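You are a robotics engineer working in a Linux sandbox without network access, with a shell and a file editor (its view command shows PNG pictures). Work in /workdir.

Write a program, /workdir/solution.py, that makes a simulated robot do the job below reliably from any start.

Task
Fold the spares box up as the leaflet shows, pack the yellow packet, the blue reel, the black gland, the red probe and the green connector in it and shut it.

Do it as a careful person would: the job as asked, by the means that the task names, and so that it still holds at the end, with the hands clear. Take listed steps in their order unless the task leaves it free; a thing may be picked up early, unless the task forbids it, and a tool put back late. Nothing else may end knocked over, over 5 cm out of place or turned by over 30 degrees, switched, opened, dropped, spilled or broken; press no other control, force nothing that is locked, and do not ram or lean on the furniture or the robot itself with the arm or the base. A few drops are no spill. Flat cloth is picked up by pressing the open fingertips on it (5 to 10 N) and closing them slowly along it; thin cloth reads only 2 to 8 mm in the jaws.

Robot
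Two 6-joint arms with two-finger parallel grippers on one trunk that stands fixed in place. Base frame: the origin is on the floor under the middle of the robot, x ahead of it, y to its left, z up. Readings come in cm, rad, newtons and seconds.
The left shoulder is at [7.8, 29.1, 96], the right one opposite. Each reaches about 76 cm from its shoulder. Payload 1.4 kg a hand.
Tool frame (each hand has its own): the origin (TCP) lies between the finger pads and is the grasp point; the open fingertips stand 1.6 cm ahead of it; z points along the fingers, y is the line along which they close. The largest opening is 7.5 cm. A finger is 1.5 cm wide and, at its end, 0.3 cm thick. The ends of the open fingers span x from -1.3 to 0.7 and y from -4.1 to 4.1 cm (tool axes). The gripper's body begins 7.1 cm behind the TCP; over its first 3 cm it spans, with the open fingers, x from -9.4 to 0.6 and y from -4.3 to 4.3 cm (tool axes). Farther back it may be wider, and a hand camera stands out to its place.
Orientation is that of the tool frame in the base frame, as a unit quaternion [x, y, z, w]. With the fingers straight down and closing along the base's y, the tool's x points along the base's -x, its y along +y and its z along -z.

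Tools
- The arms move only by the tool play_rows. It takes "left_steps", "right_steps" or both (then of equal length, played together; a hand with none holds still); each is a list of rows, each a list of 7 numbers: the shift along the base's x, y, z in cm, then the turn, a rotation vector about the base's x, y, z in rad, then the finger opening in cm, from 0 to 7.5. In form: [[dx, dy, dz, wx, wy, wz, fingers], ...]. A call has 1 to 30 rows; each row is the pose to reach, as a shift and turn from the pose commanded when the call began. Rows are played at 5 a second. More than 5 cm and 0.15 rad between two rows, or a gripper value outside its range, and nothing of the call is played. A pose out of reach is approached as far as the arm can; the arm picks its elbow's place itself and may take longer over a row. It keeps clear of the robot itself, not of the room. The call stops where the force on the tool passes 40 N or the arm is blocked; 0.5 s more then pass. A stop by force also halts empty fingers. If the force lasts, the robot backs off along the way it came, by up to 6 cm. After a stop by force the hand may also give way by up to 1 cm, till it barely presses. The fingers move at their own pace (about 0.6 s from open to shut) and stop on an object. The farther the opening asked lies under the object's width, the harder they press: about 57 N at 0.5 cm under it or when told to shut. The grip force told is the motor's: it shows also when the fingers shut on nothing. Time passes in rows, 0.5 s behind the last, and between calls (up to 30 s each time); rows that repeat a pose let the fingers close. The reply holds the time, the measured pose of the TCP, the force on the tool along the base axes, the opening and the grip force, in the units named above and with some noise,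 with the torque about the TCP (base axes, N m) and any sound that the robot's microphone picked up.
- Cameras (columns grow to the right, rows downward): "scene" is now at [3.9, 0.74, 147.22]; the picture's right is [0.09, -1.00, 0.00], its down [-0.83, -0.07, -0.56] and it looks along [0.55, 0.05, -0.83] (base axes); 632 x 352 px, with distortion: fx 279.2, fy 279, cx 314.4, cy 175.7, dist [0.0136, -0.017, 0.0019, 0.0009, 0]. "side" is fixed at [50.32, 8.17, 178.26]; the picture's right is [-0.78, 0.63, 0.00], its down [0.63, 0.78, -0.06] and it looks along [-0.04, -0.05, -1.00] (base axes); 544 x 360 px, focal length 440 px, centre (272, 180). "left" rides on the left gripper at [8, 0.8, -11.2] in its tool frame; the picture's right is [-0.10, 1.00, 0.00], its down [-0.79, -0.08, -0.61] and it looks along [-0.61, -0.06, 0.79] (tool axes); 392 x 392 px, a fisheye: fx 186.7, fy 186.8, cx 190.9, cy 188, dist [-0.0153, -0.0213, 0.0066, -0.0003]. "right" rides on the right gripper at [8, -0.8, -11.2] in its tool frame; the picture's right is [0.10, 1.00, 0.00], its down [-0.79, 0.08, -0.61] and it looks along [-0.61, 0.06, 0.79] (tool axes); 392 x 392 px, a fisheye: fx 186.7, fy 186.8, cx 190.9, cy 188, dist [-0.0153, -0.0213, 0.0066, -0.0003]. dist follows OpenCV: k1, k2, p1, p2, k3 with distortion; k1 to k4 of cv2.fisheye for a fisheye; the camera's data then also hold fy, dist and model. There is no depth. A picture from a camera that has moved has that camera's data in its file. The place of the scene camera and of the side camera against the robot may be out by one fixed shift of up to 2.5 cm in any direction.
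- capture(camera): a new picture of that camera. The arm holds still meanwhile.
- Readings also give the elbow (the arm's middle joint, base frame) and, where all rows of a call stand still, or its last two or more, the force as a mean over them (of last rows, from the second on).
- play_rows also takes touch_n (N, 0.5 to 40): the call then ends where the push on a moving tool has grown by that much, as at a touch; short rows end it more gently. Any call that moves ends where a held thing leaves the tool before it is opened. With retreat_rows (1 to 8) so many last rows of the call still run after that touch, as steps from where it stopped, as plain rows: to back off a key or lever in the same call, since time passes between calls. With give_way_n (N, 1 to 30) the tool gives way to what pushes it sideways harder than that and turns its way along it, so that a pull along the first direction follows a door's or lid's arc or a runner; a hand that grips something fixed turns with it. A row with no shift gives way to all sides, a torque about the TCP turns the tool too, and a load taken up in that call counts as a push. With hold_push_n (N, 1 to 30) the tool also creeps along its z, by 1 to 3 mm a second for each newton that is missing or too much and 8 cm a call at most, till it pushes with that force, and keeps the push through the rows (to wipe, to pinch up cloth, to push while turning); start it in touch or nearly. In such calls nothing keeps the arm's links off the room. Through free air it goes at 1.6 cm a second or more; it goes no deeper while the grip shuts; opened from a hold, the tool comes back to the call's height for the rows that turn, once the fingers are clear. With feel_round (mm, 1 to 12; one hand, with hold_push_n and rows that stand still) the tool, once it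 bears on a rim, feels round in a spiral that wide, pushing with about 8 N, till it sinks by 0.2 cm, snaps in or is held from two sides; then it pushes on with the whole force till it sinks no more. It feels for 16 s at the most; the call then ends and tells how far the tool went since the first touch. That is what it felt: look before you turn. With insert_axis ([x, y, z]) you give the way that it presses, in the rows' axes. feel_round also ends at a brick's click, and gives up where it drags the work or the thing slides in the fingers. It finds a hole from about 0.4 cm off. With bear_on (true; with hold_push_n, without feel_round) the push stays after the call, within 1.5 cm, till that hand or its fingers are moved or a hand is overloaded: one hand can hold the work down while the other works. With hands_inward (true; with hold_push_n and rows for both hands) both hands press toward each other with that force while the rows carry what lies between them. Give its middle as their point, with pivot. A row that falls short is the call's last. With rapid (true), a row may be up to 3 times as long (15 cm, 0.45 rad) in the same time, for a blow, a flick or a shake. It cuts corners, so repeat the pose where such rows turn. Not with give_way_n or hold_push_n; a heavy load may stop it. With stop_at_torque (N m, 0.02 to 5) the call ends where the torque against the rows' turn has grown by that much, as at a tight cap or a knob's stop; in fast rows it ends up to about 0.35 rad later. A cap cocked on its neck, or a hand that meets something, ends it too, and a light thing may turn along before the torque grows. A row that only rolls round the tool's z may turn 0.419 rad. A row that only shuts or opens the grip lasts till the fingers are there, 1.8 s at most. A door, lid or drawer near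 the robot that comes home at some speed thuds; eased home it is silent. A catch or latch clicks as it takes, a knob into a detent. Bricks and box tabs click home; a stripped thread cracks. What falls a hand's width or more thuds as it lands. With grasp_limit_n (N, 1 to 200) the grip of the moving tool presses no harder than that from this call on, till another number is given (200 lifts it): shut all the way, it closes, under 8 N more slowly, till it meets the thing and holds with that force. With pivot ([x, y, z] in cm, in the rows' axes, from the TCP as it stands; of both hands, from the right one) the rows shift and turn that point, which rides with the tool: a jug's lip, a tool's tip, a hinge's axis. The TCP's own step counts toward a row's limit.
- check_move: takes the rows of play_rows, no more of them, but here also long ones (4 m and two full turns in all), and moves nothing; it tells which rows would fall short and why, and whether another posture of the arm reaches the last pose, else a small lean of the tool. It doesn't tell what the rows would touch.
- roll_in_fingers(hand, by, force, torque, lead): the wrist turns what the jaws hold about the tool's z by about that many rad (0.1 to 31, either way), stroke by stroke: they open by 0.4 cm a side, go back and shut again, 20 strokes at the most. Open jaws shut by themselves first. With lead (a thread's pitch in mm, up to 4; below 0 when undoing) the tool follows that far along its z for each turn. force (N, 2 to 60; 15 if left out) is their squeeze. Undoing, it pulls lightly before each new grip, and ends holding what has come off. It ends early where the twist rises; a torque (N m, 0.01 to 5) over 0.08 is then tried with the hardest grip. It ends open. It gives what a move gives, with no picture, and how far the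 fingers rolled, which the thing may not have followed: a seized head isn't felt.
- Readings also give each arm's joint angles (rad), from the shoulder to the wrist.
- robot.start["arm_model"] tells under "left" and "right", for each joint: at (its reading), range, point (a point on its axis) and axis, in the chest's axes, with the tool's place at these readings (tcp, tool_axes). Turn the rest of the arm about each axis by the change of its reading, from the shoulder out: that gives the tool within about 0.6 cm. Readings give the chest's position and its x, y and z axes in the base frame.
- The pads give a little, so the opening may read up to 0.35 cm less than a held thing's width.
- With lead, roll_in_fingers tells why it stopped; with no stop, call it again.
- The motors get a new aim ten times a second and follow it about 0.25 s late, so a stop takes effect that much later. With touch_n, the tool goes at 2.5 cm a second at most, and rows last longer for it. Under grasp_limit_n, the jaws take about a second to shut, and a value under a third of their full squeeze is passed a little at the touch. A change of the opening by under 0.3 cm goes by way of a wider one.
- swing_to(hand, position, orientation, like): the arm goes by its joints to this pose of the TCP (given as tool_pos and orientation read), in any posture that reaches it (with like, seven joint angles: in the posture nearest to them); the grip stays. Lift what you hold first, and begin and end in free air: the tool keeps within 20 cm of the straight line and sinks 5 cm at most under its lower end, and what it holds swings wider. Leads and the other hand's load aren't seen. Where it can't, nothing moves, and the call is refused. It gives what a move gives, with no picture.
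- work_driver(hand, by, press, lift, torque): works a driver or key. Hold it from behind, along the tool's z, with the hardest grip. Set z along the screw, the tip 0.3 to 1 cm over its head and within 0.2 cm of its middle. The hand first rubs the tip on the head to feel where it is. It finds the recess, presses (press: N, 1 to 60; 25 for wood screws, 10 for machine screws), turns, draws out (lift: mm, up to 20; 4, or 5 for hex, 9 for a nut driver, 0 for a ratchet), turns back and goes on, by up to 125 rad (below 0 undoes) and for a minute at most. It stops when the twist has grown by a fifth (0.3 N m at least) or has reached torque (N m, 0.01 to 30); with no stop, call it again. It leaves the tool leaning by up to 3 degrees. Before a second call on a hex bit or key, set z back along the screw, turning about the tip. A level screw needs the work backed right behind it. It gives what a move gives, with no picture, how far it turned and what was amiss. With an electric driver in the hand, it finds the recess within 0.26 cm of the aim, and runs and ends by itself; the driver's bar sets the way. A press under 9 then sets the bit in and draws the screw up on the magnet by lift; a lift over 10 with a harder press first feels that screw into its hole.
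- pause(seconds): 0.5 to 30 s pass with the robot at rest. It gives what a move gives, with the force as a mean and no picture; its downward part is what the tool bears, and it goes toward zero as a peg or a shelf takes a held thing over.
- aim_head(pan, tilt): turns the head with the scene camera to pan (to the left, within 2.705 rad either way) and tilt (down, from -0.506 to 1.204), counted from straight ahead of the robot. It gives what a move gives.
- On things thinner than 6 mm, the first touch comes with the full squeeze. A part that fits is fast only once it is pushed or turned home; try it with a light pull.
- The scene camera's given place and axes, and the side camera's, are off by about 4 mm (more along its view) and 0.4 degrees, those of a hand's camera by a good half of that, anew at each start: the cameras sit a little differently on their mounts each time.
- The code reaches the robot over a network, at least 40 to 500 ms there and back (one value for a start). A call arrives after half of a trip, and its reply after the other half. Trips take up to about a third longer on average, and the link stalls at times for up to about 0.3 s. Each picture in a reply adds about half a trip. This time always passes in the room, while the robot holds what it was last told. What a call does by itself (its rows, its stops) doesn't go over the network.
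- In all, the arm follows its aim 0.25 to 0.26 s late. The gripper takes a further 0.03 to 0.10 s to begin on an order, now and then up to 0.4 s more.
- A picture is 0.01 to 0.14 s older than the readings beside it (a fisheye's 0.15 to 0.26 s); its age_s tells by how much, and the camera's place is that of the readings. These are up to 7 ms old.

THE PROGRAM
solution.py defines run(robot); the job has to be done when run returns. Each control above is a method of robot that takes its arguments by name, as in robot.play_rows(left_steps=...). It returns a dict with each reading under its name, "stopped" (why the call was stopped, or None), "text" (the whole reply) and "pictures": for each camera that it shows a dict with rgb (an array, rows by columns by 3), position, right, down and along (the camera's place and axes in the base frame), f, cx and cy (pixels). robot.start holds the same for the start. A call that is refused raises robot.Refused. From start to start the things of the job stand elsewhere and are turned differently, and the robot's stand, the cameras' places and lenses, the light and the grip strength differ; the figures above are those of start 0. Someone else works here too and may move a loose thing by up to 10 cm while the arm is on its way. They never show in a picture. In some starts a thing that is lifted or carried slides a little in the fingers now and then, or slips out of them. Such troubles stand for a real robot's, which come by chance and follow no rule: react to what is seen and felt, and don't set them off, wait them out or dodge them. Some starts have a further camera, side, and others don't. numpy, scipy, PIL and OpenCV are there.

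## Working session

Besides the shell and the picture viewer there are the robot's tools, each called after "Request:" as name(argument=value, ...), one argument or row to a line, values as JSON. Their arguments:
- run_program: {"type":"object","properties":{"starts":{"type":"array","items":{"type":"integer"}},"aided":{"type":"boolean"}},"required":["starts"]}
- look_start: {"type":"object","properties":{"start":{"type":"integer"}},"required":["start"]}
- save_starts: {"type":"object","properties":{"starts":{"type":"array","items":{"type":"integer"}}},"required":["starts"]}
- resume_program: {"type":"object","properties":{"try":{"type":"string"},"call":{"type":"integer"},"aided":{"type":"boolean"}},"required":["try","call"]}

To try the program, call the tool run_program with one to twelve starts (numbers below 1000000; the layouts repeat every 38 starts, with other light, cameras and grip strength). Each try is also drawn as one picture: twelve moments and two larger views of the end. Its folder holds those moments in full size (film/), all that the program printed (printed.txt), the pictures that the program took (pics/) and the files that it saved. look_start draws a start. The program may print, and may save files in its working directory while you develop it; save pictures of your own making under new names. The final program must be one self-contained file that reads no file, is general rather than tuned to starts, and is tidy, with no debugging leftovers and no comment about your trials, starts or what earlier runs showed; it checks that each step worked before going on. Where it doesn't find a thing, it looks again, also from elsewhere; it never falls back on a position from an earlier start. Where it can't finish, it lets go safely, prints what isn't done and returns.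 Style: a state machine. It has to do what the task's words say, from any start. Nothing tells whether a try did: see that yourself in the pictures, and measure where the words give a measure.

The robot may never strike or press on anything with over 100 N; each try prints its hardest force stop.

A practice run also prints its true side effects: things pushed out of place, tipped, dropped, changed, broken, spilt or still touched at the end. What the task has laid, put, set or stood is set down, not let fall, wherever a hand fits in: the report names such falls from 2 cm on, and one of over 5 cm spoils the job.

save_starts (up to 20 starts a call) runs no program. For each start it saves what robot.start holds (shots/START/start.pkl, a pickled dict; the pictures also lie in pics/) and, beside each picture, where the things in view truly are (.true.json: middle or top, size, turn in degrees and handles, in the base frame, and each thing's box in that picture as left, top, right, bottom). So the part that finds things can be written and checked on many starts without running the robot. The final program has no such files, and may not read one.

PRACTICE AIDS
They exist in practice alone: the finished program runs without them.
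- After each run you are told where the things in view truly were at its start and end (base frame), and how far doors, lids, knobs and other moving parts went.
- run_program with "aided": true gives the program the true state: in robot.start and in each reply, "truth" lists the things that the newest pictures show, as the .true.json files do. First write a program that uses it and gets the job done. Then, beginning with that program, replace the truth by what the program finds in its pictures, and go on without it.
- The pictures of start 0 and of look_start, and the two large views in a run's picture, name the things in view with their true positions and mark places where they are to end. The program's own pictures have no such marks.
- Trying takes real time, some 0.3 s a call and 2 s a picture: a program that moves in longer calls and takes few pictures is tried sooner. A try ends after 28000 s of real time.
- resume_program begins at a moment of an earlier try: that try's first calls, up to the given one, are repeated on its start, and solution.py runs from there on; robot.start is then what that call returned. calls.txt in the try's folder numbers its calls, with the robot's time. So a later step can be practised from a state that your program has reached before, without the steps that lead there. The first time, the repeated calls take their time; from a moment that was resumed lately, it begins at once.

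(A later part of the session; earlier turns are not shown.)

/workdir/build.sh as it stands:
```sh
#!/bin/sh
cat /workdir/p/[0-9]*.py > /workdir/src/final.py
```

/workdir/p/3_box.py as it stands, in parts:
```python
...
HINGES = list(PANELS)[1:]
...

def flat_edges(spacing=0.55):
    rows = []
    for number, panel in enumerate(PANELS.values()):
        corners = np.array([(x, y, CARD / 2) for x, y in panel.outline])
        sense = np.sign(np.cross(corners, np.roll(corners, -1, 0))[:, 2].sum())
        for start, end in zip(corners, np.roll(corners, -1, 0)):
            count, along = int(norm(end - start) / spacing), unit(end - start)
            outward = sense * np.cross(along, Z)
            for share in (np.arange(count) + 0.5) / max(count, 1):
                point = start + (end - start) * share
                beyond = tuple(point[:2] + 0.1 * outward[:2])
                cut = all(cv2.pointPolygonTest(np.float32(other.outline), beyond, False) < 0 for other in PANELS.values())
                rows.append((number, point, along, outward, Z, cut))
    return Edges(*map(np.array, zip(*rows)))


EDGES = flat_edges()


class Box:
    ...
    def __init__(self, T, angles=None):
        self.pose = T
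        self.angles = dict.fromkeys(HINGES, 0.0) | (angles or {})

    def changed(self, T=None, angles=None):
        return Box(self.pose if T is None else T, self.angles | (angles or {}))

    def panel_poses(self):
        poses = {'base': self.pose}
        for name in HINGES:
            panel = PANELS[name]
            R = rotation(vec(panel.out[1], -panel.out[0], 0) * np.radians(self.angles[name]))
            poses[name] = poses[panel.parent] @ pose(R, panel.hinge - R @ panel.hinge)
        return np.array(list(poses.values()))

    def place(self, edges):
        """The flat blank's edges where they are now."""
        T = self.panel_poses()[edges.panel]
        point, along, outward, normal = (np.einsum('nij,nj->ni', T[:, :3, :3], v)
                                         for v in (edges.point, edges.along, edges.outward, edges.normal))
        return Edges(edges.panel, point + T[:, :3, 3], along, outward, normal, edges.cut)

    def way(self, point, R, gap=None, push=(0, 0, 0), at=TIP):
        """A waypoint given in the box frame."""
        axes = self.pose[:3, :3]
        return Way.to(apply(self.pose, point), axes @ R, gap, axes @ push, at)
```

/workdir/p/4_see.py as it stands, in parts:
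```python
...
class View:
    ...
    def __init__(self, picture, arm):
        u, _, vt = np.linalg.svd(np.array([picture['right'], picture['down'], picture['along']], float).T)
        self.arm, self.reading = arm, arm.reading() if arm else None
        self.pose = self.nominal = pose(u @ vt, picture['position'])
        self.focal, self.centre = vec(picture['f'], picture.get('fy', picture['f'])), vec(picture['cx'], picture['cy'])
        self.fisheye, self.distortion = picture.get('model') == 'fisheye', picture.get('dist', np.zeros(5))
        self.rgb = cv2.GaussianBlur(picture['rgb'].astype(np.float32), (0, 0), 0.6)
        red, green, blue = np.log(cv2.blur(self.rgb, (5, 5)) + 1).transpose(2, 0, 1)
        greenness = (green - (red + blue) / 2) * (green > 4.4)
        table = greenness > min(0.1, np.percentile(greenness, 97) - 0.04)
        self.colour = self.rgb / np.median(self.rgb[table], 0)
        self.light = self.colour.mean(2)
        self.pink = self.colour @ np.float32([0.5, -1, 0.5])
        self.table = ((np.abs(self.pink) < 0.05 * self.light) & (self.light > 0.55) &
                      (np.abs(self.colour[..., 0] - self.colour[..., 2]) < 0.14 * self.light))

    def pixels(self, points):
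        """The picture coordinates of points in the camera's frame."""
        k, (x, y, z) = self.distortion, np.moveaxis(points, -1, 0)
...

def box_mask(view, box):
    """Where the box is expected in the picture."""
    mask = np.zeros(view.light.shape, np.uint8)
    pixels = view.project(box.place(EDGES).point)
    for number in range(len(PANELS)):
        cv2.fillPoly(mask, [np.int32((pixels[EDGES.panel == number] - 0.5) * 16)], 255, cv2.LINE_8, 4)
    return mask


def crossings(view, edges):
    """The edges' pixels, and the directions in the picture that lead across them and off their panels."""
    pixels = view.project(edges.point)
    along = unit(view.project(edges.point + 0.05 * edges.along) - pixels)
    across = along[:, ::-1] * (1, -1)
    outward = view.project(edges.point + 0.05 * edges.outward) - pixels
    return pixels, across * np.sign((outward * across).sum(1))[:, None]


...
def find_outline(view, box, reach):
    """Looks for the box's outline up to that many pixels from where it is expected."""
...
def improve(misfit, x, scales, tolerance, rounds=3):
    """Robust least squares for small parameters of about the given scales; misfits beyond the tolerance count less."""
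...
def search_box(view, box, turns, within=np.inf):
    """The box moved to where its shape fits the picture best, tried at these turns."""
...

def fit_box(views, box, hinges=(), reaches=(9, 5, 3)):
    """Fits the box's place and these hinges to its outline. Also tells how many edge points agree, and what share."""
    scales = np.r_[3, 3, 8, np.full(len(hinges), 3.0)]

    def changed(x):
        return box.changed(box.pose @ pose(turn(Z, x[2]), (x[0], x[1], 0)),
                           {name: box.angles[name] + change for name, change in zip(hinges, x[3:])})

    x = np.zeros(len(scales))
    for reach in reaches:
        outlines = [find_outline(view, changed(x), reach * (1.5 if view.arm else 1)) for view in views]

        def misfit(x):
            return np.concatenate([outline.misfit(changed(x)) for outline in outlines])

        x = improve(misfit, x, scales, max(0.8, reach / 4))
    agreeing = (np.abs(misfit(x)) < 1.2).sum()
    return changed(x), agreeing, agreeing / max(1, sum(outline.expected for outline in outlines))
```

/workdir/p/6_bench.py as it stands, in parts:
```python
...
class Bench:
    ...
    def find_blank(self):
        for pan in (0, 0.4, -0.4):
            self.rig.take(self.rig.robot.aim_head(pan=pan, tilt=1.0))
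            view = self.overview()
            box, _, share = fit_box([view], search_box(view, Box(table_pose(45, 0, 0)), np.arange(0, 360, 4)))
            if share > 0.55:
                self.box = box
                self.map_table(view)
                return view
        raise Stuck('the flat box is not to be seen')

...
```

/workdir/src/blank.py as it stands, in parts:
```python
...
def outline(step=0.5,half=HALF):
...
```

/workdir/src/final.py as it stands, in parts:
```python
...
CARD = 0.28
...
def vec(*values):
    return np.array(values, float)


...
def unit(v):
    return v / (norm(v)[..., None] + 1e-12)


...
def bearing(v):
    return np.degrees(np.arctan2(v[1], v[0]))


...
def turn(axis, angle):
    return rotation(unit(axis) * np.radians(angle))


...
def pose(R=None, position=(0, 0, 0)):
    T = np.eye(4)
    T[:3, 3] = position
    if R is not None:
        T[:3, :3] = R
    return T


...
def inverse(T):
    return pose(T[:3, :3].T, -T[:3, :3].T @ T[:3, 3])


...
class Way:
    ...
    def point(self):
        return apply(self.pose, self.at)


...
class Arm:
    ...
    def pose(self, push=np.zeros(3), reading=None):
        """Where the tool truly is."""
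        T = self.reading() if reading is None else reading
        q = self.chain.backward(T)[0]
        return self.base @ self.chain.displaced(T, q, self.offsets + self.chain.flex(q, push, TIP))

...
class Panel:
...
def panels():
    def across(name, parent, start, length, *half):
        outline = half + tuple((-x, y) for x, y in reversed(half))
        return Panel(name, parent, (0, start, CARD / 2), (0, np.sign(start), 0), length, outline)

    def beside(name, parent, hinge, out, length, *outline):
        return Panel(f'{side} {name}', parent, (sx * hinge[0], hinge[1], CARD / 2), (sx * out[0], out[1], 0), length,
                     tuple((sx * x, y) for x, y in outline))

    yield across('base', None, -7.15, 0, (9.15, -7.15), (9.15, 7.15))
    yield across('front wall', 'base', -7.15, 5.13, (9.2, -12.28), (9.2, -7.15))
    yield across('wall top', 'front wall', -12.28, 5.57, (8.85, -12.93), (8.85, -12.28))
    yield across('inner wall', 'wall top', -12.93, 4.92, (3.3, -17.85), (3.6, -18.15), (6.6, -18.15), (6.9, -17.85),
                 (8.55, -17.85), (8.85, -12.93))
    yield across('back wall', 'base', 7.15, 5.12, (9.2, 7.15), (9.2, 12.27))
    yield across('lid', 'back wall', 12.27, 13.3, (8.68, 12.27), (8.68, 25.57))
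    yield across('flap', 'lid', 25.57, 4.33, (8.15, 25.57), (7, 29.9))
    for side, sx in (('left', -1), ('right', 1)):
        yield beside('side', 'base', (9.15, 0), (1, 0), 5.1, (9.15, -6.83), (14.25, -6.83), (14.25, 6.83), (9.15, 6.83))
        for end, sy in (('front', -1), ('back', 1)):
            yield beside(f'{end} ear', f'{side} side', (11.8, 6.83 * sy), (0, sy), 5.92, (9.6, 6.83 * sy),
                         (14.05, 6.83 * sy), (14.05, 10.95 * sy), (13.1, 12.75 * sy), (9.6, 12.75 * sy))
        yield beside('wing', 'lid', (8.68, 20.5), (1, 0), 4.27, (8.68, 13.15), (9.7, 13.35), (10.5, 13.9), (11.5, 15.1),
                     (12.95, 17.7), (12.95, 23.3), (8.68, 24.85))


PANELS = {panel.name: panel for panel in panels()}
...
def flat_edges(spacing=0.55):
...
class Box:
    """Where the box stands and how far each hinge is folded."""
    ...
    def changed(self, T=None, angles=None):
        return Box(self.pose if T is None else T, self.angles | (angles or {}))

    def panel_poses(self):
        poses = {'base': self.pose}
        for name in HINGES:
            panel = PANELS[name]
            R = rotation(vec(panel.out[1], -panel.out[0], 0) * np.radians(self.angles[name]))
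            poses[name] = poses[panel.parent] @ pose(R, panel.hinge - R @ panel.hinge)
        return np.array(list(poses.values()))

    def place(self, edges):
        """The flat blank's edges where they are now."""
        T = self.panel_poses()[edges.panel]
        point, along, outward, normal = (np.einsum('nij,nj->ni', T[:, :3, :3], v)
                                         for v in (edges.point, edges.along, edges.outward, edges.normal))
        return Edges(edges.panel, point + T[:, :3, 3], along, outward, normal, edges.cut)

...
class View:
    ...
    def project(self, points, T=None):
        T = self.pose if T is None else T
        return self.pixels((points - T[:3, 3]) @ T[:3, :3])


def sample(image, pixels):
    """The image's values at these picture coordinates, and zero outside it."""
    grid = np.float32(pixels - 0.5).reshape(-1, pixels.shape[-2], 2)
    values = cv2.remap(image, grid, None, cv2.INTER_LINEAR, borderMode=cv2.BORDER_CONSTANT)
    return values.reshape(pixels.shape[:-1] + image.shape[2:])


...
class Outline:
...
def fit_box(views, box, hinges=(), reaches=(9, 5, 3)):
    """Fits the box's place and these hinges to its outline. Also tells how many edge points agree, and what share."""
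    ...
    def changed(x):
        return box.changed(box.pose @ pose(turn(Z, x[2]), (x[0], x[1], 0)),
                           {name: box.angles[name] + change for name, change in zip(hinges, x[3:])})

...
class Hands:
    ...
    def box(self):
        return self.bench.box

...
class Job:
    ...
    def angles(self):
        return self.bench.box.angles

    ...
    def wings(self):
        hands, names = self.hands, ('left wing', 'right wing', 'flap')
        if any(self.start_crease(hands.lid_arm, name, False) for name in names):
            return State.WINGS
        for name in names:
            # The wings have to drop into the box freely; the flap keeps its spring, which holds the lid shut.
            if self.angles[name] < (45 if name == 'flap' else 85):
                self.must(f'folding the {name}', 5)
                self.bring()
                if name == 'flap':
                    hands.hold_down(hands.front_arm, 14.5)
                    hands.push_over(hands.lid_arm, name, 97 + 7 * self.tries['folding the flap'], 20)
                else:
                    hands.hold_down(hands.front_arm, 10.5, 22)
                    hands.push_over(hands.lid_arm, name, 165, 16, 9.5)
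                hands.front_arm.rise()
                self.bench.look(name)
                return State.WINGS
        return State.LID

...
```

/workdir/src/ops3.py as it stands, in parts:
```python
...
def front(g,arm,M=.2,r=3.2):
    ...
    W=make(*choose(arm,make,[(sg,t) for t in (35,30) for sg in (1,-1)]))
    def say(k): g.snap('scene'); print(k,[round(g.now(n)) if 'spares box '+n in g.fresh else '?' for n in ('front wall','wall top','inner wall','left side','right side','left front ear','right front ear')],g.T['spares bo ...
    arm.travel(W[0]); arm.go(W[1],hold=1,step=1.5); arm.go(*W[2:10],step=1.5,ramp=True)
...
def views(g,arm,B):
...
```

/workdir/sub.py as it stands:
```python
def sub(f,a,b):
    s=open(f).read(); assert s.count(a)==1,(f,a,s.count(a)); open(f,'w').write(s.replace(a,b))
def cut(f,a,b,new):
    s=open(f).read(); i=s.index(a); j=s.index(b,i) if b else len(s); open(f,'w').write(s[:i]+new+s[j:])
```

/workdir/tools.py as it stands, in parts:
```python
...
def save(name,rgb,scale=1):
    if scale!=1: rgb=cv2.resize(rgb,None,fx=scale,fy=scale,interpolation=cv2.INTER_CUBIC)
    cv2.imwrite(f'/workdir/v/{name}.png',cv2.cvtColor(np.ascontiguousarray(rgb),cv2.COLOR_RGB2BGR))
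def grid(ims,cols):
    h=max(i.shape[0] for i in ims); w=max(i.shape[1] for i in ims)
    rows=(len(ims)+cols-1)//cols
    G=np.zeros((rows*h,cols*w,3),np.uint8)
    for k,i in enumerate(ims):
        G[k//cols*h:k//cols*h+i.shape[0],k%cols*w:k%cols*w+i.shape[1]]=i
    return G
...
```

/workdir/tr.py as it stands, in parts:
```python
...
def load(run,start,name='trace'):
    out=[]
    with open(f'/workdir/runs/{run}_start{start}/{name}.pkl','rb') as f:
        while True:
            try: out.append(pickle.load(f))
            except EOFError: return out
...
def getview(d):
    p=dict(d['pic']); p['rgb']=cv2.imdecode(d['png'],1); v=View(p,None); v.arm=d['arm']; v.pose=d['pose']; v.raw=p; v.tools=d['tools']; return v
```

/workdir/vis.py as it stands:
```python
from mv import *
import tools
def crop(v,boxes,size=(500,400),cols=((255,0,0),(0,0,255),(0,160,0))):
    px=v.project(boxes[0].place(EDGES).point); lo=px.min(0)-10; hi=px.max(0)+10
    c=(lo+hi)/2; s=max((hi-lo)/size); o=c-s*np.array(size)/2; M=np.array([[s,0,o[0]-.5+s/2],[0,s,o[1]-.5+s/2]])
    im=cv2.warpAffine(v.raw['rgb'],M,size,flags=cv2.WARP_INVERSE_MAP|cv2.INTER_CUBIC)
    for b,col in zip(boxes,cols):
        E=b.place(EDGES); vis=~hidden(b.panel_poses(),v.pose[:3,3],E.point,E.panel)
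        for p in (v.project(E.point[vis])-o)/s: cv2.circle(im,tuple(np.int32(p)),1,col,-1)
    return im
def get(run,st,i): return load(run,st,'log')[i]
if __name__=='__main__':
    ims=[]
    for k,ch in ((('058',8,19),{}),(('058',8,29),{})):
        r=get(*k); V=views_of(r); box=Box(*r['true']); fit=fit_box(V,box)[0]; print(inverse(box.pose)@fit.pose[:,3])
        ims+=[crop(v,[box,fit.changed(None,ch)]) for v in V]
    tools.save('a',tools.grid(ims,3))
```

View /workdir/v/a.png

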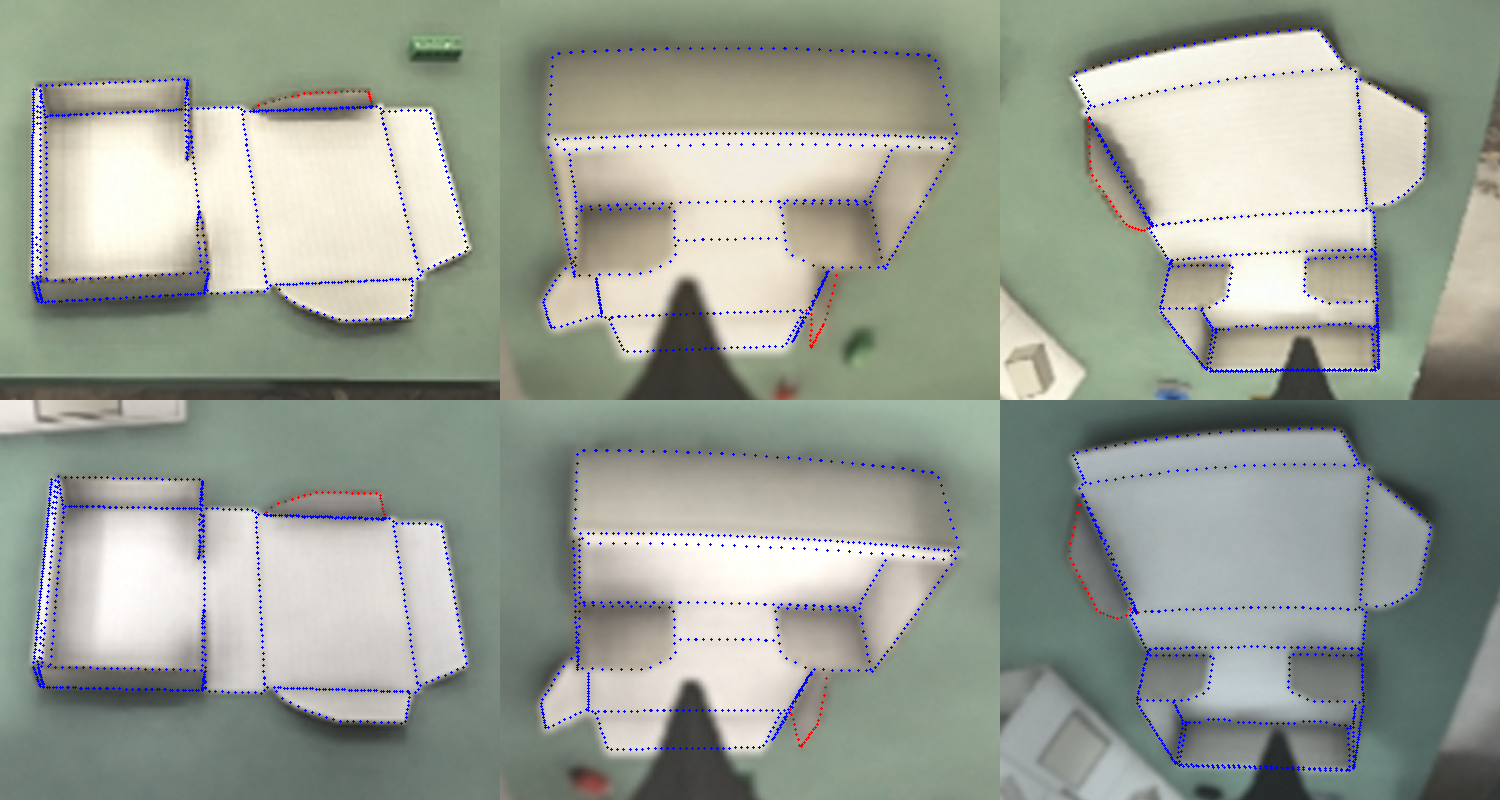

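```bash
cd /workdir && cat > mv.py <<'E'
"measure dev"
from tr import *
import glob,time
BLANK=np.zeros((len(PANELS),520,310),np.uint8)
for mask,panel in zip(BLANK,PANELS.values()):
    cv2.fillPoly(mask,[np.int32(np.round((np.array(panel.outline)+(15.5,21))*10))],1)
def hidden(T,eye,points,own):
    R,t=np.float32(T[:,:3,:3]),np.float32(T[:,None,:3,3]+T[:,None,:3,2]*CARD/2)
    e,p=(np.float32(eye)-t)@R,(np.float32(points)-t)@R
    share=p[...,2]/(p[...,2]-e[...,2]+1e-9)
    k,i=np.nonzero((share>0.004)&(share<1)&(np.arange(len(T))[:,None]!=own))
    c=np.clip((p[k,i,:2]+(e[k,0]-p[k,i])[:,:2]*share[k,i,None]+(15.55,21.05))*10,0,(309,519)).astype(int)
    return np.bincount(i,BLANK[k,c[:,1],c[:,0]],len(points))>0
PAR=dict(l=.10,p=.04,r=.055,base=.45,tab=.5,w=1.0,hw=.5,cap=9,c0=.05)
ED=flat_edges(0.8)
def prep(v):
    light=v.light+.05; pk=v.pink/light
    v.feat=np.dstack([np.log(light),pk,np.clip((pk-PAR['c0'])/.025,-1,1)*(v.light>.45),np.float32(v.light>.33)]).astype(np.float32)
def score(box,views,detail=False):
    E=box.place(ED); T=box.panel_poses(); total=0; out=[]
    for v in views:
        px,ahead=v.project(np.array([E.point,E.point+.05*E.along])); across=unit(ahead-px)[:,::-1]*(1,-1)
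        line=px[:,None]+across[:,None]*(vec(-2.2,-1,0,1,2.2)*PAR['w'])[:,None]
        f=sample(v.feat,line)
        mask=np.zeros(v.light.shape,np.uint8); ip=np.int32((px-.5)*16)
        for number in range(len(PANELS)): cv2.fillPoly(mask,[ip[ED.panel==number]],255,cv2.LINE_8,4)
        cov=sample(mask,line[:,::4])/127.5-1
        step=np.hypot((f[:,3,0]-f[:,1,0])/PAR['l'],(f[:,3,1]-f[:,1,1])/PAR['p'])
        ridge=(np.minimum(f[:,0,0],f[:,4,0])-f[:,2,0])/PAR['r']
        s=np.minimum(np.maximum(step,ridge),PAR['cap']); s=s/(1+s)
        ok=f[:,:,3].max(1)>.9
        vis=~hidden(T,v.pose[:3,3],E.point,E.panel)
        val=ok*(vis*np.where(E.cut,s-PAR['base'],PAR['hw']*np.maximum(s-PAR['base'],0))+PAR['tab']*np.minimum(cov*f[:,::4,2],0).sum(1))
        total+=val.sum(); out.append((px,val,vis))
    return out if detail else total
def looks(pat='05[678]*'):
    for f in sorted(glob.glob('/workdir/runs/%s/log.pkl'%pat)):
        run,st=f.split('/')[-2].split('_start')
        for i,r in enumerate(load(run,st,'log')):
            if r['kind']=='look': r['id']=(run,int(st),i); yield r
def views_of(r):
    V=[getview(d) for d in r['views']]
    for v in V: prep(v)
    return V
if __name__=='__main__':
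    from collections import defaultdict
    for kv in sys.argv[1:]: PAR[kv.split('=')[0]]=float(kv.split('=')[1])
    err=defaultdict(list); t=time.time(); n=0; marg=[]
    for j,r in enumerate(looks('058*')):
        if not 0<len(r['hinges'])<5 or not (set(r['hinges'])&{'flap','left wing','right wing','front wall','right front ear'} or j%3==0): continue
        V=views_of(r); box=Box(*r['true']); box=fit_box(V,box)[0]
        for h in r['hinges']:
            a=box.angles[h]; A=np.arange(-20 if 'ear' in h else 0,130,2.5); A=A[(abs(A-a)<11)|(A%7.5==0)]
            S=np.array([score(box.changed(None,{h:x}),V) for x in A]); b=A[np.argmax(S)]; n+=len(A)
            err[h].append(b-a); marg.append(S[abs(A-a)<6].max()-S[abs(A-a)>12].max())
            if abs(b-a)>6: print(r['id'],h,'true %.0f got %.0f'%(a,b),'%.0f vs %.0f'%(max(S),score(box,V)))
    for h,e in err.items(): e=np.array(e); g=e[abs(e)<=6]; print(h,len(e),'bias %.1f sd %.1f out %d'%(g.mean(),g.std(),len(e)-len(g)),end='; ')
    print('\nmargin',np.percentile(marg,[0,2,5,10,25]),(time.time()-t)/n*1000,'ms')
E
sed -i 's/E=b.place(EDGES); vis/E=b.place(EDGES); vis/' vis.py
(OMP_NUM_THREADS=1 python3 mv.py > /tmp/a.txt & OMP_NUM_THREADS=1 python3 mv.py hw=0.15 cap=3 > /tmp/b.txt; wait); cat /tmp/a.txt; echo; cat /tmp/b.txt
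```

```text
('058', 1, 20) right front ear true 91 got 0 140 vs 139
('058', 1, 21) wall top true 46 got 38 135 vs 129
('058', 1, 21) inner wall true 67 got 60 134 vs 129
('058', 14, 15) inner wall true 104 got 120 181 vs 167
('058', 14, 16) inner wall true 95 got 112 173 vs 169
('058', 15, 33) wall top true 78 got 85 170 vs 163
('058', 15, 33) inner wall true 101 got 108 169 vs 163
('058', 15, 34) wall top true 85 got 92 183 vs 174
('058', 15, 35) left wing true 1 got 8 140 vs 138
('058', 15, 37) right wing true 1 got 10 148 vs 141
('058', 33, 15) right back ear true 91 got 85 187 vs 184
('058', 33, 48) flap true 85 got 60 146 vs 144
('058', 8, 19) wall top true 76 got 85 163 vs 154
('058', 8, 19) inner wall true 103 got 110 163 vs 154
('058', 8, 20) wall top true 84 got 92 169 vs 161
('058', 8, 20) inner wall true 96 got 102 169 vs 161
wall top 35 bias -0.3 sd 1.7 out 5; inner wall 20 bias 0.8 sd 2.4 out 6; left side 6 bias 2.6 sd 1.0 out 0; right side 11 bias 0.5 sd 1.5 out 0; right front ear 17 bias -1.2 sd 2.1 out 1; right back ear 12 bias 1.0 sd 2.0 out 1; left front ear 7 bias -0.1 sd 1.9 out 0; front wall 14 bias -1.2 sd 1.1 out 0; right wing 13 bias -0.4 sd 2.7 out 1; flap 12 bias -0.7 sd 2.1 out 1; left wing 6 bias -1.0 sd 1.9 out 1; back wall 6 bias -0.9 sd 1.2 out 0; lid 6 bias 0.2 sd 0.2 out 0; left back ear 1 bias 1.3 sd 0.0 out 0; 
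margin [-4.31 -0.55  2.23  6.12 10.57] 14.729931958068478 ms

('058', 1, 21) wall top true 46 got 38 73 vs 71
('058', 1, 21) inner wall true 67 got 60 74 vs 71
('058', 14, 15) wall top true 75 got 90 116 vs 111
('058', 14, 15) inner wall true 104 got 120 120 vs 111
('058', 15, 33) wall top true 78 got 85 119 vs 116
('058', 15, 35) left wing true 1 got 8 95 vs 94
('058', 15, 37) right wing true 1 got 10 101 vs 94
('058', 33, 48) flap true 85 got 60 67 vs 62
('058', 8, 19) wall top true 76 got 82 111 vs 106
('058', 8, 19) inner wall true 103 got 110 112 vs 106
('058', 8, 20) wall top true 84 got 90 122 vs 118
('058', 8, 20) inner wall true 96 got 102 123 vs 118
wall top 35 bias -0.4 sd 1.7 out 5; inner wall 20 bias 0.9 sd 2.2 out 4; left side 6 bias 2.6 sd 1.0 out 0; right side 11 bias 0.8 sd 1.6 out 0; right front ear 17 bias -1.2 sd 1.9 out 0; right back ear 12 bias -0.7 sd 2.7 out 0; left front ear 7 bias -0.1 sd 1.4 out 0; front wall 14 bias -1.0 sd 1.2 out 0; right wing 13 bias -0.6 sd 2.8 out 1; flap 12 bias -0.7 sd 2.1 out 1; left wing 6 bias -0.5 sd 2.3 out 1; back wall 6 bias -0.9 sd 1.2 out 0; lid 6 bias 0.2 sd 0.2 out 0; left back ear 1 bias -1.2 sd 0.0 out 0; 
margin [-5.16  0.2   2.89  6.23 10.04] 15.423108539091743 ms
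```

```bash
cd /workdir && python3 - <<'E'
from sub import *
# --- box: occlusion
sub('p/3_box.py','def flat_edges(spacing=0.55):','def flat_edges(spacing):')
sub('p/3_box.py','''EDGES = flat_edges()
''','''EDGES, FEW_EDGES = flat_edges(0.55), flat_edges(0.8)


def millimetres(points):
    """The cells of SHAPES that points of the flat blank fall in."""
    return np.clip((np.asarray(points)[..., :2] + (15.55, 21.05)) * 10, 0, (309, 519)).astype(np.int32)


SHAPES = np.array([cv2.fillPoly(np.zeros((520, 310), np.uint8), [millimetres(panel.outline)], 1)
                   for panel in PANELS.values()])
''')
sub('p/3_box.py','''        self.angles = dict.fromkeys(HINGES, 0.0) | (angles or {})
''','''        self.angles = dict.fromkeys(HINGES, 0.0) | (angles or {})
        self.panel_poses = self.unfold()
''')
sub('p/3_box.py','def panel_poses(self):','def unfold(self):')
sub('p/3_box.py','T = self.panel_poses()[edges.panel]','T = self.panel_poses[edges.panel]')
sub('p/3_box.py','''    def way(self, point''','''    def hides(self, edges, eye):
        """Which of these placed edges lie behind another panel."""
        R, origin = self.panel_poses[:, :3, :3], self.panel_poses[:, None, :3] @ (0, 0, CARD / 2, 1)
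        eyes, points = (eye - origin) @ R, (edges.point - origin) @ R
        share = points[..., 2] / (points[..., 2] - eyes[..., 2] + 1e-9)
        panel, edge = np.nonzero((share > 0.004) & (share < 1) & (np.arange(len(R))[:, None] != edges.panel))
        x, y = millimetres(points[panel, edge] + (eyes[panel, 0] - points[panel, edge]) * share[panel, edge, None]).T
        return np.bincount(edge, SHAPES[panel, y, x], len(edges.point)) > 0

    def way(self, point''')
# --- see
sub('p/4_see.py','''(np.abs(self.colour[..., 0] - self.colour[..., 2]) < 0.14 * self.light))
''','''(np.abs(self.colour[..., 0] - self.colour[..., 2]) < 0.14 * self.light))
        hue = self.pink / (self.light + 0.05)
        self.cues = np.dstack([np.log(self.light + 0.05), hue, np.clip((hue - 0.05) / 0.025, -1, 1) * (self.light > 0.45)])
''')
cut('p/4_see.py','def box_mask','def crossings','''def fill(view, edges, pixels):
    """The mask of the panels whose edges appear at these pixels."""
    mask, corners = np.zeros(view.light.shape, np.uint8), np.int32((pixels - 0.5) * 16)
    for number in range(len(PANELS)):
        cv2.fillPoly(mask, [corners[edges.panel == number]], 255, cv2.LINE_8, 4)
    return mask


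def box_mask(view, box):
    return fill(view, EDGES, view.project(box.place(EDGES).point))


''')
cut('p/4_see.py','def fit_box',None,'''def fit_box(views, box, reaches=(9, 5, 3)):
    """The box moved until its outline fits the pictures, and the share of the outline that was found."""
    def moved(x):
        return box.changed(box.pose @ pose(turn(Z, x[2]), (x[0], x[1], 0)))

    x = np.zeros(3)
    for reach in reaches:
        outlines = [find_outline(view, moved(x), reach * (1.5 if view.arm else 1)) for view in views]

        def misfit(x):
            return np.concatenate([outline.misfit(moved(x)) for outline in outlines])

        x = improve(misfit, x, vec(3, 3, 8), max(0.8, reach / 4))
    return moved(x), (np.abs(misfit(x)) < 1.2).sum() / max(1, sum(outline.expected for outline in outlines))


def likeness(views, box):
    """How well the pictures show this box: its cut edges as steps or dark lines, card within and table without."""
    edges, total = box.place(FEW_EDGES), 0
    for view in views:
        pixels, ahead = view.project(np.array([edges.point, edges.point + 0.05 * edges.along]))
        across = unit(ahead - pixels)[:, ::-1] * (1, -1)
        line = pixels[:, None] + across[:, None] * vec(-2.2, -1, 0, 1, 2.2)[:, None]
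        shade, hue, card = sample(view.cues, line).T
        covered = sample(fill(view, edges, pixels), line[:, ::4]).T / 127.5 - 1
        step = np.hypot((shade[3] - shade[1]) / 0.1, (hue[3] - hue[1]) / 0.04)
        strength = np.minimum(np.maximum(step, (shade[::4].min(0) - shade[2]) / 0.055), 3)
        seen = strength / (1 + strength) - 0.45
        seen = np.where(edges.cut, seen, 0.15 * np.maximum(seen, 0)) * ~box.hides(edges, view.pose[:3, 3])
        total += (seen + 0.5 * np.minimum(covered * card[::4], 0).sum(0)) @ (shade.max(0) > -0.95)
    return total


def folds(name):
    """The angles that a hinge may have, with those of the hinges that are judged along with it."""
    if name == 'front wall':
        return [{name: wall, 'wall top': 0.46 * roll, 'inner wall': 0.54 * roll}
                for wall in np.linspace(0, 90, 13) for roll in range(12, 181, 7) if roll < 60 + 1.5 * wall]
    if name == 'back wall':
        return [{name: wall, 'lid': slope - wall}
                for wall in range(0, 89, 8) for slope in range(0, 186, 3) if -6 < slope - wall < min(100, 1.2 * wall + 15)]
    return [{name: angle} for angle in range(-21 if 'ear' in name else 0, 110, 3)]


def measure(views, box, hinges):
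    """The box as the pictures show it, given where it was and which hinges may have changed; and how much of it fits."""
    def best(*boxes):
        return max(boxes, key=partial(likeness, views))

    def refold(box, name, angles):
        return best(box, *(box.changed(None, changes) for changes in angles))

    searched = search_box(views[0], box, np.arange(-18, 19, 3), 9)
    box = best(fit_box(views, box)[0], fit_box(views, searched)[0])
    for again in (False, True):
        for name in hinges:
            box = refold(box, name, folds(name) if not again or len(folds(name)[0]) == 1 else [])
        box, share = fit_box(views, box, (5, 3))
    for step in (3, 1.5):
        for name in [name for hinge in hinges for name in folds(hinge)[0]]:
            box = refold(box, name, [{name: box.angles[name] + change} for change in (-step, step)])
    return box, share
''')
sub('p/6_bench.py','box, _, share = fit_box','box, share = fit_box')
E
./build.sh; cat > mt.py <<'E'
from tr import *
import glob,time
from collections import defaultdict
def looks(pat):
    for f in sorted(glob.glob('/workdir/runs/%s/log.pkl'%pat)):
        run,st=f.split('/')[-2].split('_start')
        for i,r in enumerate(load(run,st,'log')):
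            if r['kind']=='look': r['id']=(run,int(st),i); yield r
if __name__=='__main__':
  err=defaultdict(list); t=time.time(); n=0; PE=[]; SH=[]
  for j,r in enumerate(looks(sys.argv[1])):
    if j%int(sys.argv[2])!=int(sys.argv[3]): continue
    V=[getview(d) for d in r['views']]; T,A=r['true']; before=Box(*r['before']); true=before.changed(T,A)
    H=[h for h in HINGES if (h in r['hinges'] and len(r['hinges'])<6 or abs(true.angles[h]-before.angles[h])>8)]
    if 'front wall' in H or true.angles['front wall']>20 and ('wall top' in H or 'inner wall' in H): H=[h for h in H if h not in('wall top','inner wall','front wall')]+['front wall']
    if 'lid' in H: H=[h for h in H if h not in('lid','back wall')]+['back wall']
    H=[h for h in H if h!='inner wall']
    box,share=measure(V,before,H); e=inverse(T)@box.pose; n+=1; e=(e[0,3],e[1,3],bearing(e[:,0])); PE.append(e); SH.append(share)
    msg=''
    f=lambda b,h: b.angles[h]+(b.angles['inner wall'] if h=='wall top' else b.angles['back wall'] if h=='lid' else 0)
    for h in H+['wall top']*('front wall' in H)+['lid']*('back wall' in H):
        d=f(box,h)-f(true,h); err[h].append(d)
        if abs(d)>6: msg+=' %s %.0f->%.0f'%(h,f(true,h),f(box,h))
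    if np.hypot(*e[:2])>.4 or abs(e[2])>1.5 or share<.5: msg+=' pose %.1f %.1f %.1f'%e
    if msg: print(r['id'],msg,'share %.2f'%share,'L %.0f vs %.0f'%(likeness(V,box),likeness(V,true)),flush=True)
  for h,e in err.items(): e=np.array(e); g=e[abs(e)<=6]; print(h,len(e),'%.1f+-%.1f out %d'%(g.mean(),g.std(),len(e)-len(g)),end='; ')
  print('\npose',np.mean(PE,0),np.std(PE,0),'share',np.percentile(SH,[0,5,50]),(time.time()-t)/n,'s')
E
export OMP_NUM_THREADS=1; (python3 mt.py '058*' 2 0 > /tmp/a.txt 2>&1 & python3 mt.py '058*' 2 1 > /tmp/b.txt 2>&1; wait); cat /tmp/a.txt; echo; cat /tmp/b.txt
```

```text
('058', 1, 15)  left side 86->58 left front ear -11->-18 pose 1.5 0.1 3.3 share 0.46 L -124 vs 51
('058', 1, 21)  wall top 113->103 share 0.73 L 81 vs 75
('058', 14, 9)  left side 87->64 left front ear -12->-18 pose 1.4 0.0 2.7 share 0.50 L -89 vs 66
('058', 15, 38)  right wing 21->30 share 0.73 L 100 vs 120
('058', 8, 20)  wall top 179->186 share 0.80 L 108 vs 112
wall top 28 -0.2+-2.2 out 2; left side 15 0.9+-2.8 out 2; left front ear 8 2.1+-1.4 out 2; left back ear 6 2.5+-1.8 out 0; right back ear 7 0.5+-2.5 out 0; front wall 8 -1.2+-1.6 out 0; left wing 6 -0.2+-1.7 out 0; right wing 6 -1.8+-1.8 out 1; flap 5 -1.4+-1.8 out 0; back wall 7 -0.5+-1.1 out 0; lid 7 -0.2+-0.7 out 0; right side 5 0.4+-1.6 out 0; right front ear 8 -0.9+-1.9 out 0; 
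pose [ 0.07 -0.01  0.2 ] [0.23 0.07 0.5 ] share [0.46 0.64 0.79] 1.8041576684176266 s

('058', 1, 16)  right side 86->60 right front ear -12->3 right back ear -12->-2 share 0.73 L 32 vs 46
('058', 14, 10)  right side 85->63 right front ear -8->6 share 0.74 L 43 vs 65
('058', 15, 29)  left back ear -10->-18 share 0.68 L 92 vs 116
('058', 15, 31)  left back ear 91->84 share 0.78 L 121 vs 121
('058', 15, 33)  wall top 179->188 share 0.76 L 123 vs 112
('058', 15, 37)  right wing 1->10 share 0.77 L 102 vs 99
('058', 33, 28)  back wall 33->26 share 0.75 L 79 vs 48
('058', 8, 19)  wall top 179->188 share 0.76 L 109 vs 100
wall top 28 -0.8+-1.3 out 2; left side 8 1.4+-1.7 out 0; right side 13 0.0+-2.1 out 2; right front ear 9 0.6+-1.9 out 2; right back ear 12 1.1+-1.7 out 1; left back ear 8 -2.1+-2.4 out 2; left front ear 6 0.3+-1.9 out 0; front wall 7 -1.0+-0.6 out 0; left wing 4 2.2+-0.7 out 0; flap 7 -0.2+-2.4 out 0; right wing 7 0.2+-2.5 out 1; back wall 10 -0.4+-1.4 out 1; lid 10 -0.7+-1.1 out 0; 
pose [ 0.02 -0.01  0.16] [0.1  0.07 0.22] share [0.6  0.66 0.78] 1.9605829899127667 s
```

```bash
cd /workdir && python3 - <<'E'
from sub import *
cut('p/4_see.py','def measure',None,'''def measure(views, box, hoped):
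    """The box as the pictures show it and the share of its outline that fits, given how it was and the angles
    hoped for at the hinges that were worked on."""
    def best(boxes):
        return max(boxes, key=partial(likeness, views))

    guesses = [box, box.changed(None, hoped)][:1 + bool(hoped)]
    fits = [fit_box(views, guess) for guess in guesses]
    if max(share for _, share in fits) < 0.64:
        fits += [fit_box(views, search_box(views[0], guess, np.arange(-21, 22, 3), 11)) for guess in guesses]
    box = best(box for box, _ in fits)
    for name in hoped:
        box = best([box, *(box.changed(None, angles) for angles in folds(name))])
    box, share = fit_box(views, box, (5, 3))
    for step, name in product((4, 2, 1), hoped):
        box = best(box.changed(None, {name: box.angles[name] + change}) for change in (0, -step, step))
    return box, share
''')
sub('p/4_see.py',"    return [{name: angle} for angle in range(-21 if 'ear' in name else 0, 110, 3)]","    return [{name: angle} for angle in range(-20 if 'ear' in name else 0, 110, 4) if name not in ('inner wall', 'lid')]")
cut('mt.py',"    H=[h for h in HINGES if (h in","    msg=''",'''    H=[h for h in HINGES if (h in r['hinges'] and len(r['hinges'])<6 or abs(true.angles[h]-before.angles[h])>8)]
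    a=before.angles; hop={}
    if 'front wall' in H: hop={'front wall':90,'wall top':84,'inner wall':96}
    elif 'lid' in H or 'back wall' in H: hop={'back wall':88,'lid':94} if 'flap' in r['hinges'] else {'back wall':40,'lid':8}
    else:
      for h in H:
        if 'side' in h and len(H)>2: hop[h]=86
        elif 'ear' in h: hop[h]=-10 if any('side' in x for x in r['hinges']) else 92
        elif h=='wall top': hop[h]=13
        elif h!='inner wall': hop[h]=a[h]+18 if a[h]<20 else 64 if h=='flap' else 101
    H=[h for h in hop if h!='inner wall']
    box,share=measure(V,before,hop); e=inverse(T)@box.pose; n+=1; e=(e[0,3],e[1,3],bearing(e[:,0])); PE.append(e); SH.append(share)
''')
sub('mt.py',"for h in H+['wall top']*('front wall' in H)+['lid']*('back wall' in H):","for h in H:")
E
./build.sh; export OMP_NUM_THREADS=1; (python3 mt.py '05[678]*' 2 0 > /tmp/a.txt 2>&1 & python3 mt.py '05[678]*' 2 1 > /tmp/b.txt 2>&1; wait); cat /tmp/a.txt; echo; cat /tmp/b.txt
```

```text
('056', 1, 47)  pose -48.8 -30.3 36.5 share 0.00 L -424 vs -740
('056', 1, 49)  pose -48.7 -30.1 36.5 share 0.00 L -555 vs -273
('056', 14, 23)  right front ear -17->-2 share 0.68 L 30 vs 32
('056', 15, 46)  wall top 142->66 pose 15.1 2.2 -42.2 share 0.10 L -818 vs -571
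('056', 15, 48)  pose 13.2 3.9 -58.4 share 0.04 L -771 vs -627
('056', 15, 50)  back wall -1->76 lid -20->175 pose -0.1 5.3 -74.1 share 0.08 L -283 vs -170
('056', 15, 52)  pose -2.2 0.1 -44.8 share 0.07 L -591 vs -134
('056', 20, 21)  wall top 138->27 pose -16.2 10.3 64.0 share 0.00 L -774 vs -586
('056', 20, 23)  pose -32.9 -48.2 91.9 share 0.12 L -281 vs -589
('056', 20, 25)  front wall 87->74 wall top 138->91 pose -0.1 0.1 -0.0 share 0.00 L -269 vs -284
('057', 1, 17)  left side 6->13 share 0.73 L 68 vs 65
('057', 1, 27)  wall top 179->186 share 0.68 L 58 vs 57
('057', 1, 39)  back wall -0->9 lid -2->16 share 0.59 L 28 vs -76
('057', 1, 41)  back wall -0->8 lid -2->17 share 0.57 L 31 vs -74
('057', 14, 25)  back wall -0->8 lid -2->12 share 0.62 L 29 vs -50
('057', 14, 27)  back wall -0->17 lid -0->12 share 0.61 L 73 vs -45
('057', 14, 29)  back wall -0->17 lid -0->14 share 0.56 L 68 vs -44
('057', 33, 28)  back wall 12->0 lid 11->3 share 0.84 L 104 vs -9
('057', 8, 34)  right wing 25->19 share 0.74 L 111 vs 104
('057', 8, 40)  back wall 0->15 lid -0->15 share 0.73 L 100 vs -34
('057', 8, 42)  back wall 0->16 lid -0->14 share 0.70 L 92 vs -45
('058', 1, 21)  wall top 113->105 share 0.73 L 82 vs 75
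('058', 14, 15)  wall top 179->185 share 0.68 L 110 vs 105
('058', 15, 34)  wall top 179->187 share 0.77 L 129 vs 123
('058', 15, 38)  right wing 21->31 share 0.73 L 99 vs 120
('058', 8, 20)  wall top 179->187 share 0.81 L 108 vs 112
left side 38 1.8+-2.3 out 1; right side 29 -0.0+-2.6 out 0; left front ear 21 1.2+-1.9 out 0; left back ear 18 0.3+-2.0 out 0; right front ear 28 0.7+-2.2 out 1; right back ear 23 0.5+-2.6 out 0; wall top 51 -0.3+-1.6 out 8; front wall 16 -0.5+-2.1 out 1; back wall 16 -0.4+-0.9 out 9; lid 16 -0.6+-1.0 out 9; left wing 14 -0.6+-2.5 out 0; flap 13 -1.2+-1.4 out 0; right wing 13 -1.7+-3.2 out 2; 
pose [-0.43 -0.32  0.13] [ 4.86  3.96 10.11] share [0.   0.61 0.79] 0.9591604108775492 s

('056', 1, 46)  wall top 144->41 pose -42.7 -27.0 44.0 share 0.02 L -509 vs -321
('056', 1, 48)  pose -43.6 -33.4 42.5 share 0.00 L -527 vs -583
('056', 1, 50)  wall top 144->180 pose 0.1 0.1 0.0 share 0.00 L -213 vs -236
('056', 15, 47)  pose 13.1 -2.4 -82.1 share 0.02 L -1235 vs -598
('056', 15, 49)  front wall 52->90 wall top 115->18 pose -2.0 0.3 -35.5 share 0.08 L -520 vs -189
('056', 15, 51)  pose -2.6 -0.0 -44.5 share 0.07 L -602 vs -129
('056', 15, 53)  pose -0.0 -0.1 -0.6 share 0.47 L -70 vs -76
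('056', 20, 22)  pose -39.7 -50.5 56.1 share 0.01 L -1060 vs -276
('056', 20, 24)  pose -38.7 -51.6 90.9 share 0.09 L -267 vs -243
('056', 33, 23)  front wall 39->45 wall top 92->86 share 0.61 L 54 vs 111
('057', 1, 38)  back wall -0->8 lid -1->14 share 0.55 L 28 vs -66
('057', 1, 40)  back wall -0->16 lid -2->14 share 0.56 L 44 vs -74
('057', 1, 42)  back wall -0->18 lid -0->13 share 0.54 L 34 vs -84
('057', 14, 16)  left wing 25->32 share 0.74 L 115 vs 113
('057', 14, 24)  back wall -0->8 lid -1->13 share 0.64 L 100 vs -7
('057', 14, 28)  back wall -0->16 lid -0->15 share 0.68 L 81 vs -45
('057', 15, 25)  wall top 179->185 share 0.72 L 104 vs 106
('057', 15, 27)  right wing 3->9 share 0.77 L 112 vs 109
('057', 33, 27)  back wall -0->8 lid -2->11 share 0.76 L 78 vs -13
('057', 8, 39)  back wall 0->9 lid -0->13 share 0.68 L 100 vs -15
('057', 8, 41)  back wall 0->15 lid -0->15 share 0.69 L 98 vs -31
('057', 8, 43)  back wall 0->16 lid -0->15 share 0.71 L 97 vs -50
('058', 15, 31)  left back ear 91->84 share 0.77 L 122 vs 121
('058', 15, 33)  wall top 179->186 share 0.76 L 120 vs 112
('058', 15, 37)  right wing 1->11 share 0.77 L 102 vs 99
('058', 33, 28)  back wall 33->24 share 0.76 L 81 vs 48
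('058', 8, 19)  wall top 179->188 share 0.75 L 107 vs 100
wall top 53 -0.4+-2.0 out 7; left side 37 1.9+-2.5 out 0; right side 26 0.8+-2.3 out 0; right front ear 19 -0.5+-2.2 out 0; right back ear 22 -0.6+-2.4 out 0; left back ear 21 0.4+-2.2 out 1; front wall 14 -0.2+-2.1 out 2; left front ear 20 0.6+-2.0 out 0; right wing 19 -0.3+-2.8 out 2; flap 10 -1.1+-2.5 out 0; back wall 19 -0.8+-1.9 out 10; lid 19 -0.6+-0.7 out 9; left wing 9 0.8+-1.3 out 1; 
pose [-0.57 -0.61  0.37] [5.03 5.05 9.59] share [0.   0.61 0.78] 0.9555774748107015 s
```

```bash
cd /workdir && cat > vis.py <<'E'
from tr import *
import tools
def crop(v,boxes,size=(500,400),cols=((255,0,0),(0,0,255),(0,160,0))):
    px=v.project(boxes[0].place(EDGES).point); lo=px.min(0)-10; hi=px.max(0)+10
    c=(lo+hi)/2; s=max((hi-lo)/size); o=c-s*np.array(size)/2; M=np.array([[s,0,o[0]-.5+s/2],[0,s,o[1]-.5+s/2]])
    im=cv2.warpAffine(v.raw['rgb'],M,size,flags=cv2.WARP_INVERSE_MAP|cv2.INTER_CUBIC)
    for b,col in list(zip(boxes,cols))[::-1]:
        E=b.place(FEW_EDGES); vis=~b.hides(E,v.pose[:3,3])
        for p in (v.project(E.point[vis])-o)/s: cv2.circle(im,tuple(np.int32(p)),1,col,-1)
    return im
def get(run,st,i): return load(run,st,'log')[i]
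def views_of(r): return [getview(d) for d in r['views']]
E
python3 - <<'E'
from vis import *
ims=[]
for k,h,a in ((('058',15,37),'right wing',11),(('058',15,38),'right wing',31)):
    r=get(*k); V=views_of(r); box=Box(*r['true']); fit=fit_box(V,box)[0]
    for x in box.angles[h]+vec(-1,2,5,8,11,14): print(round(x),[round(likeness([v],fit.changed(None,{h:x})),1) for v in V])
    ims+=[crop(v,[fit,fit.changed(None,{h:a})]) for v in V]
tools.save('a',tools.grid(ims,3))
E
```

```text
0 [np.float64(51.7), np.float64(38.2), np.float64(3.0)]
3 [np.float64(51.9), np.float64(38.8), np.float64(5.9)]
6 [np.float64(52.0), np.float64(38.8), np.float64(8.5)]
9 [np.float64(52.0), np.float64(38.8), np.float64(10.0)]
12 [np.float64(52.0), np.float64(38.1), np.float64(10.3)]
15 [np.float64(52.1), np.float64(36.3), np.float64(10.1)]
20 [np.float64(54.4), np.float64(40.4), np.float64(25.8)]
23 [np.float64(54.4), np.float64(40.4), np.float64(26.9)]
26 [np.float64(54.4), np.float64(40.4), np.float64(26.6)]
29 [np.float64(54.4), np.float64(40.1), np.float64(26.7)]
32 [np.float64(54.4), np.float64(39.1), np.float64(26.7)]
35 [np.float64(54.4), np.float64(37.7), np.float64(26.3)]
```

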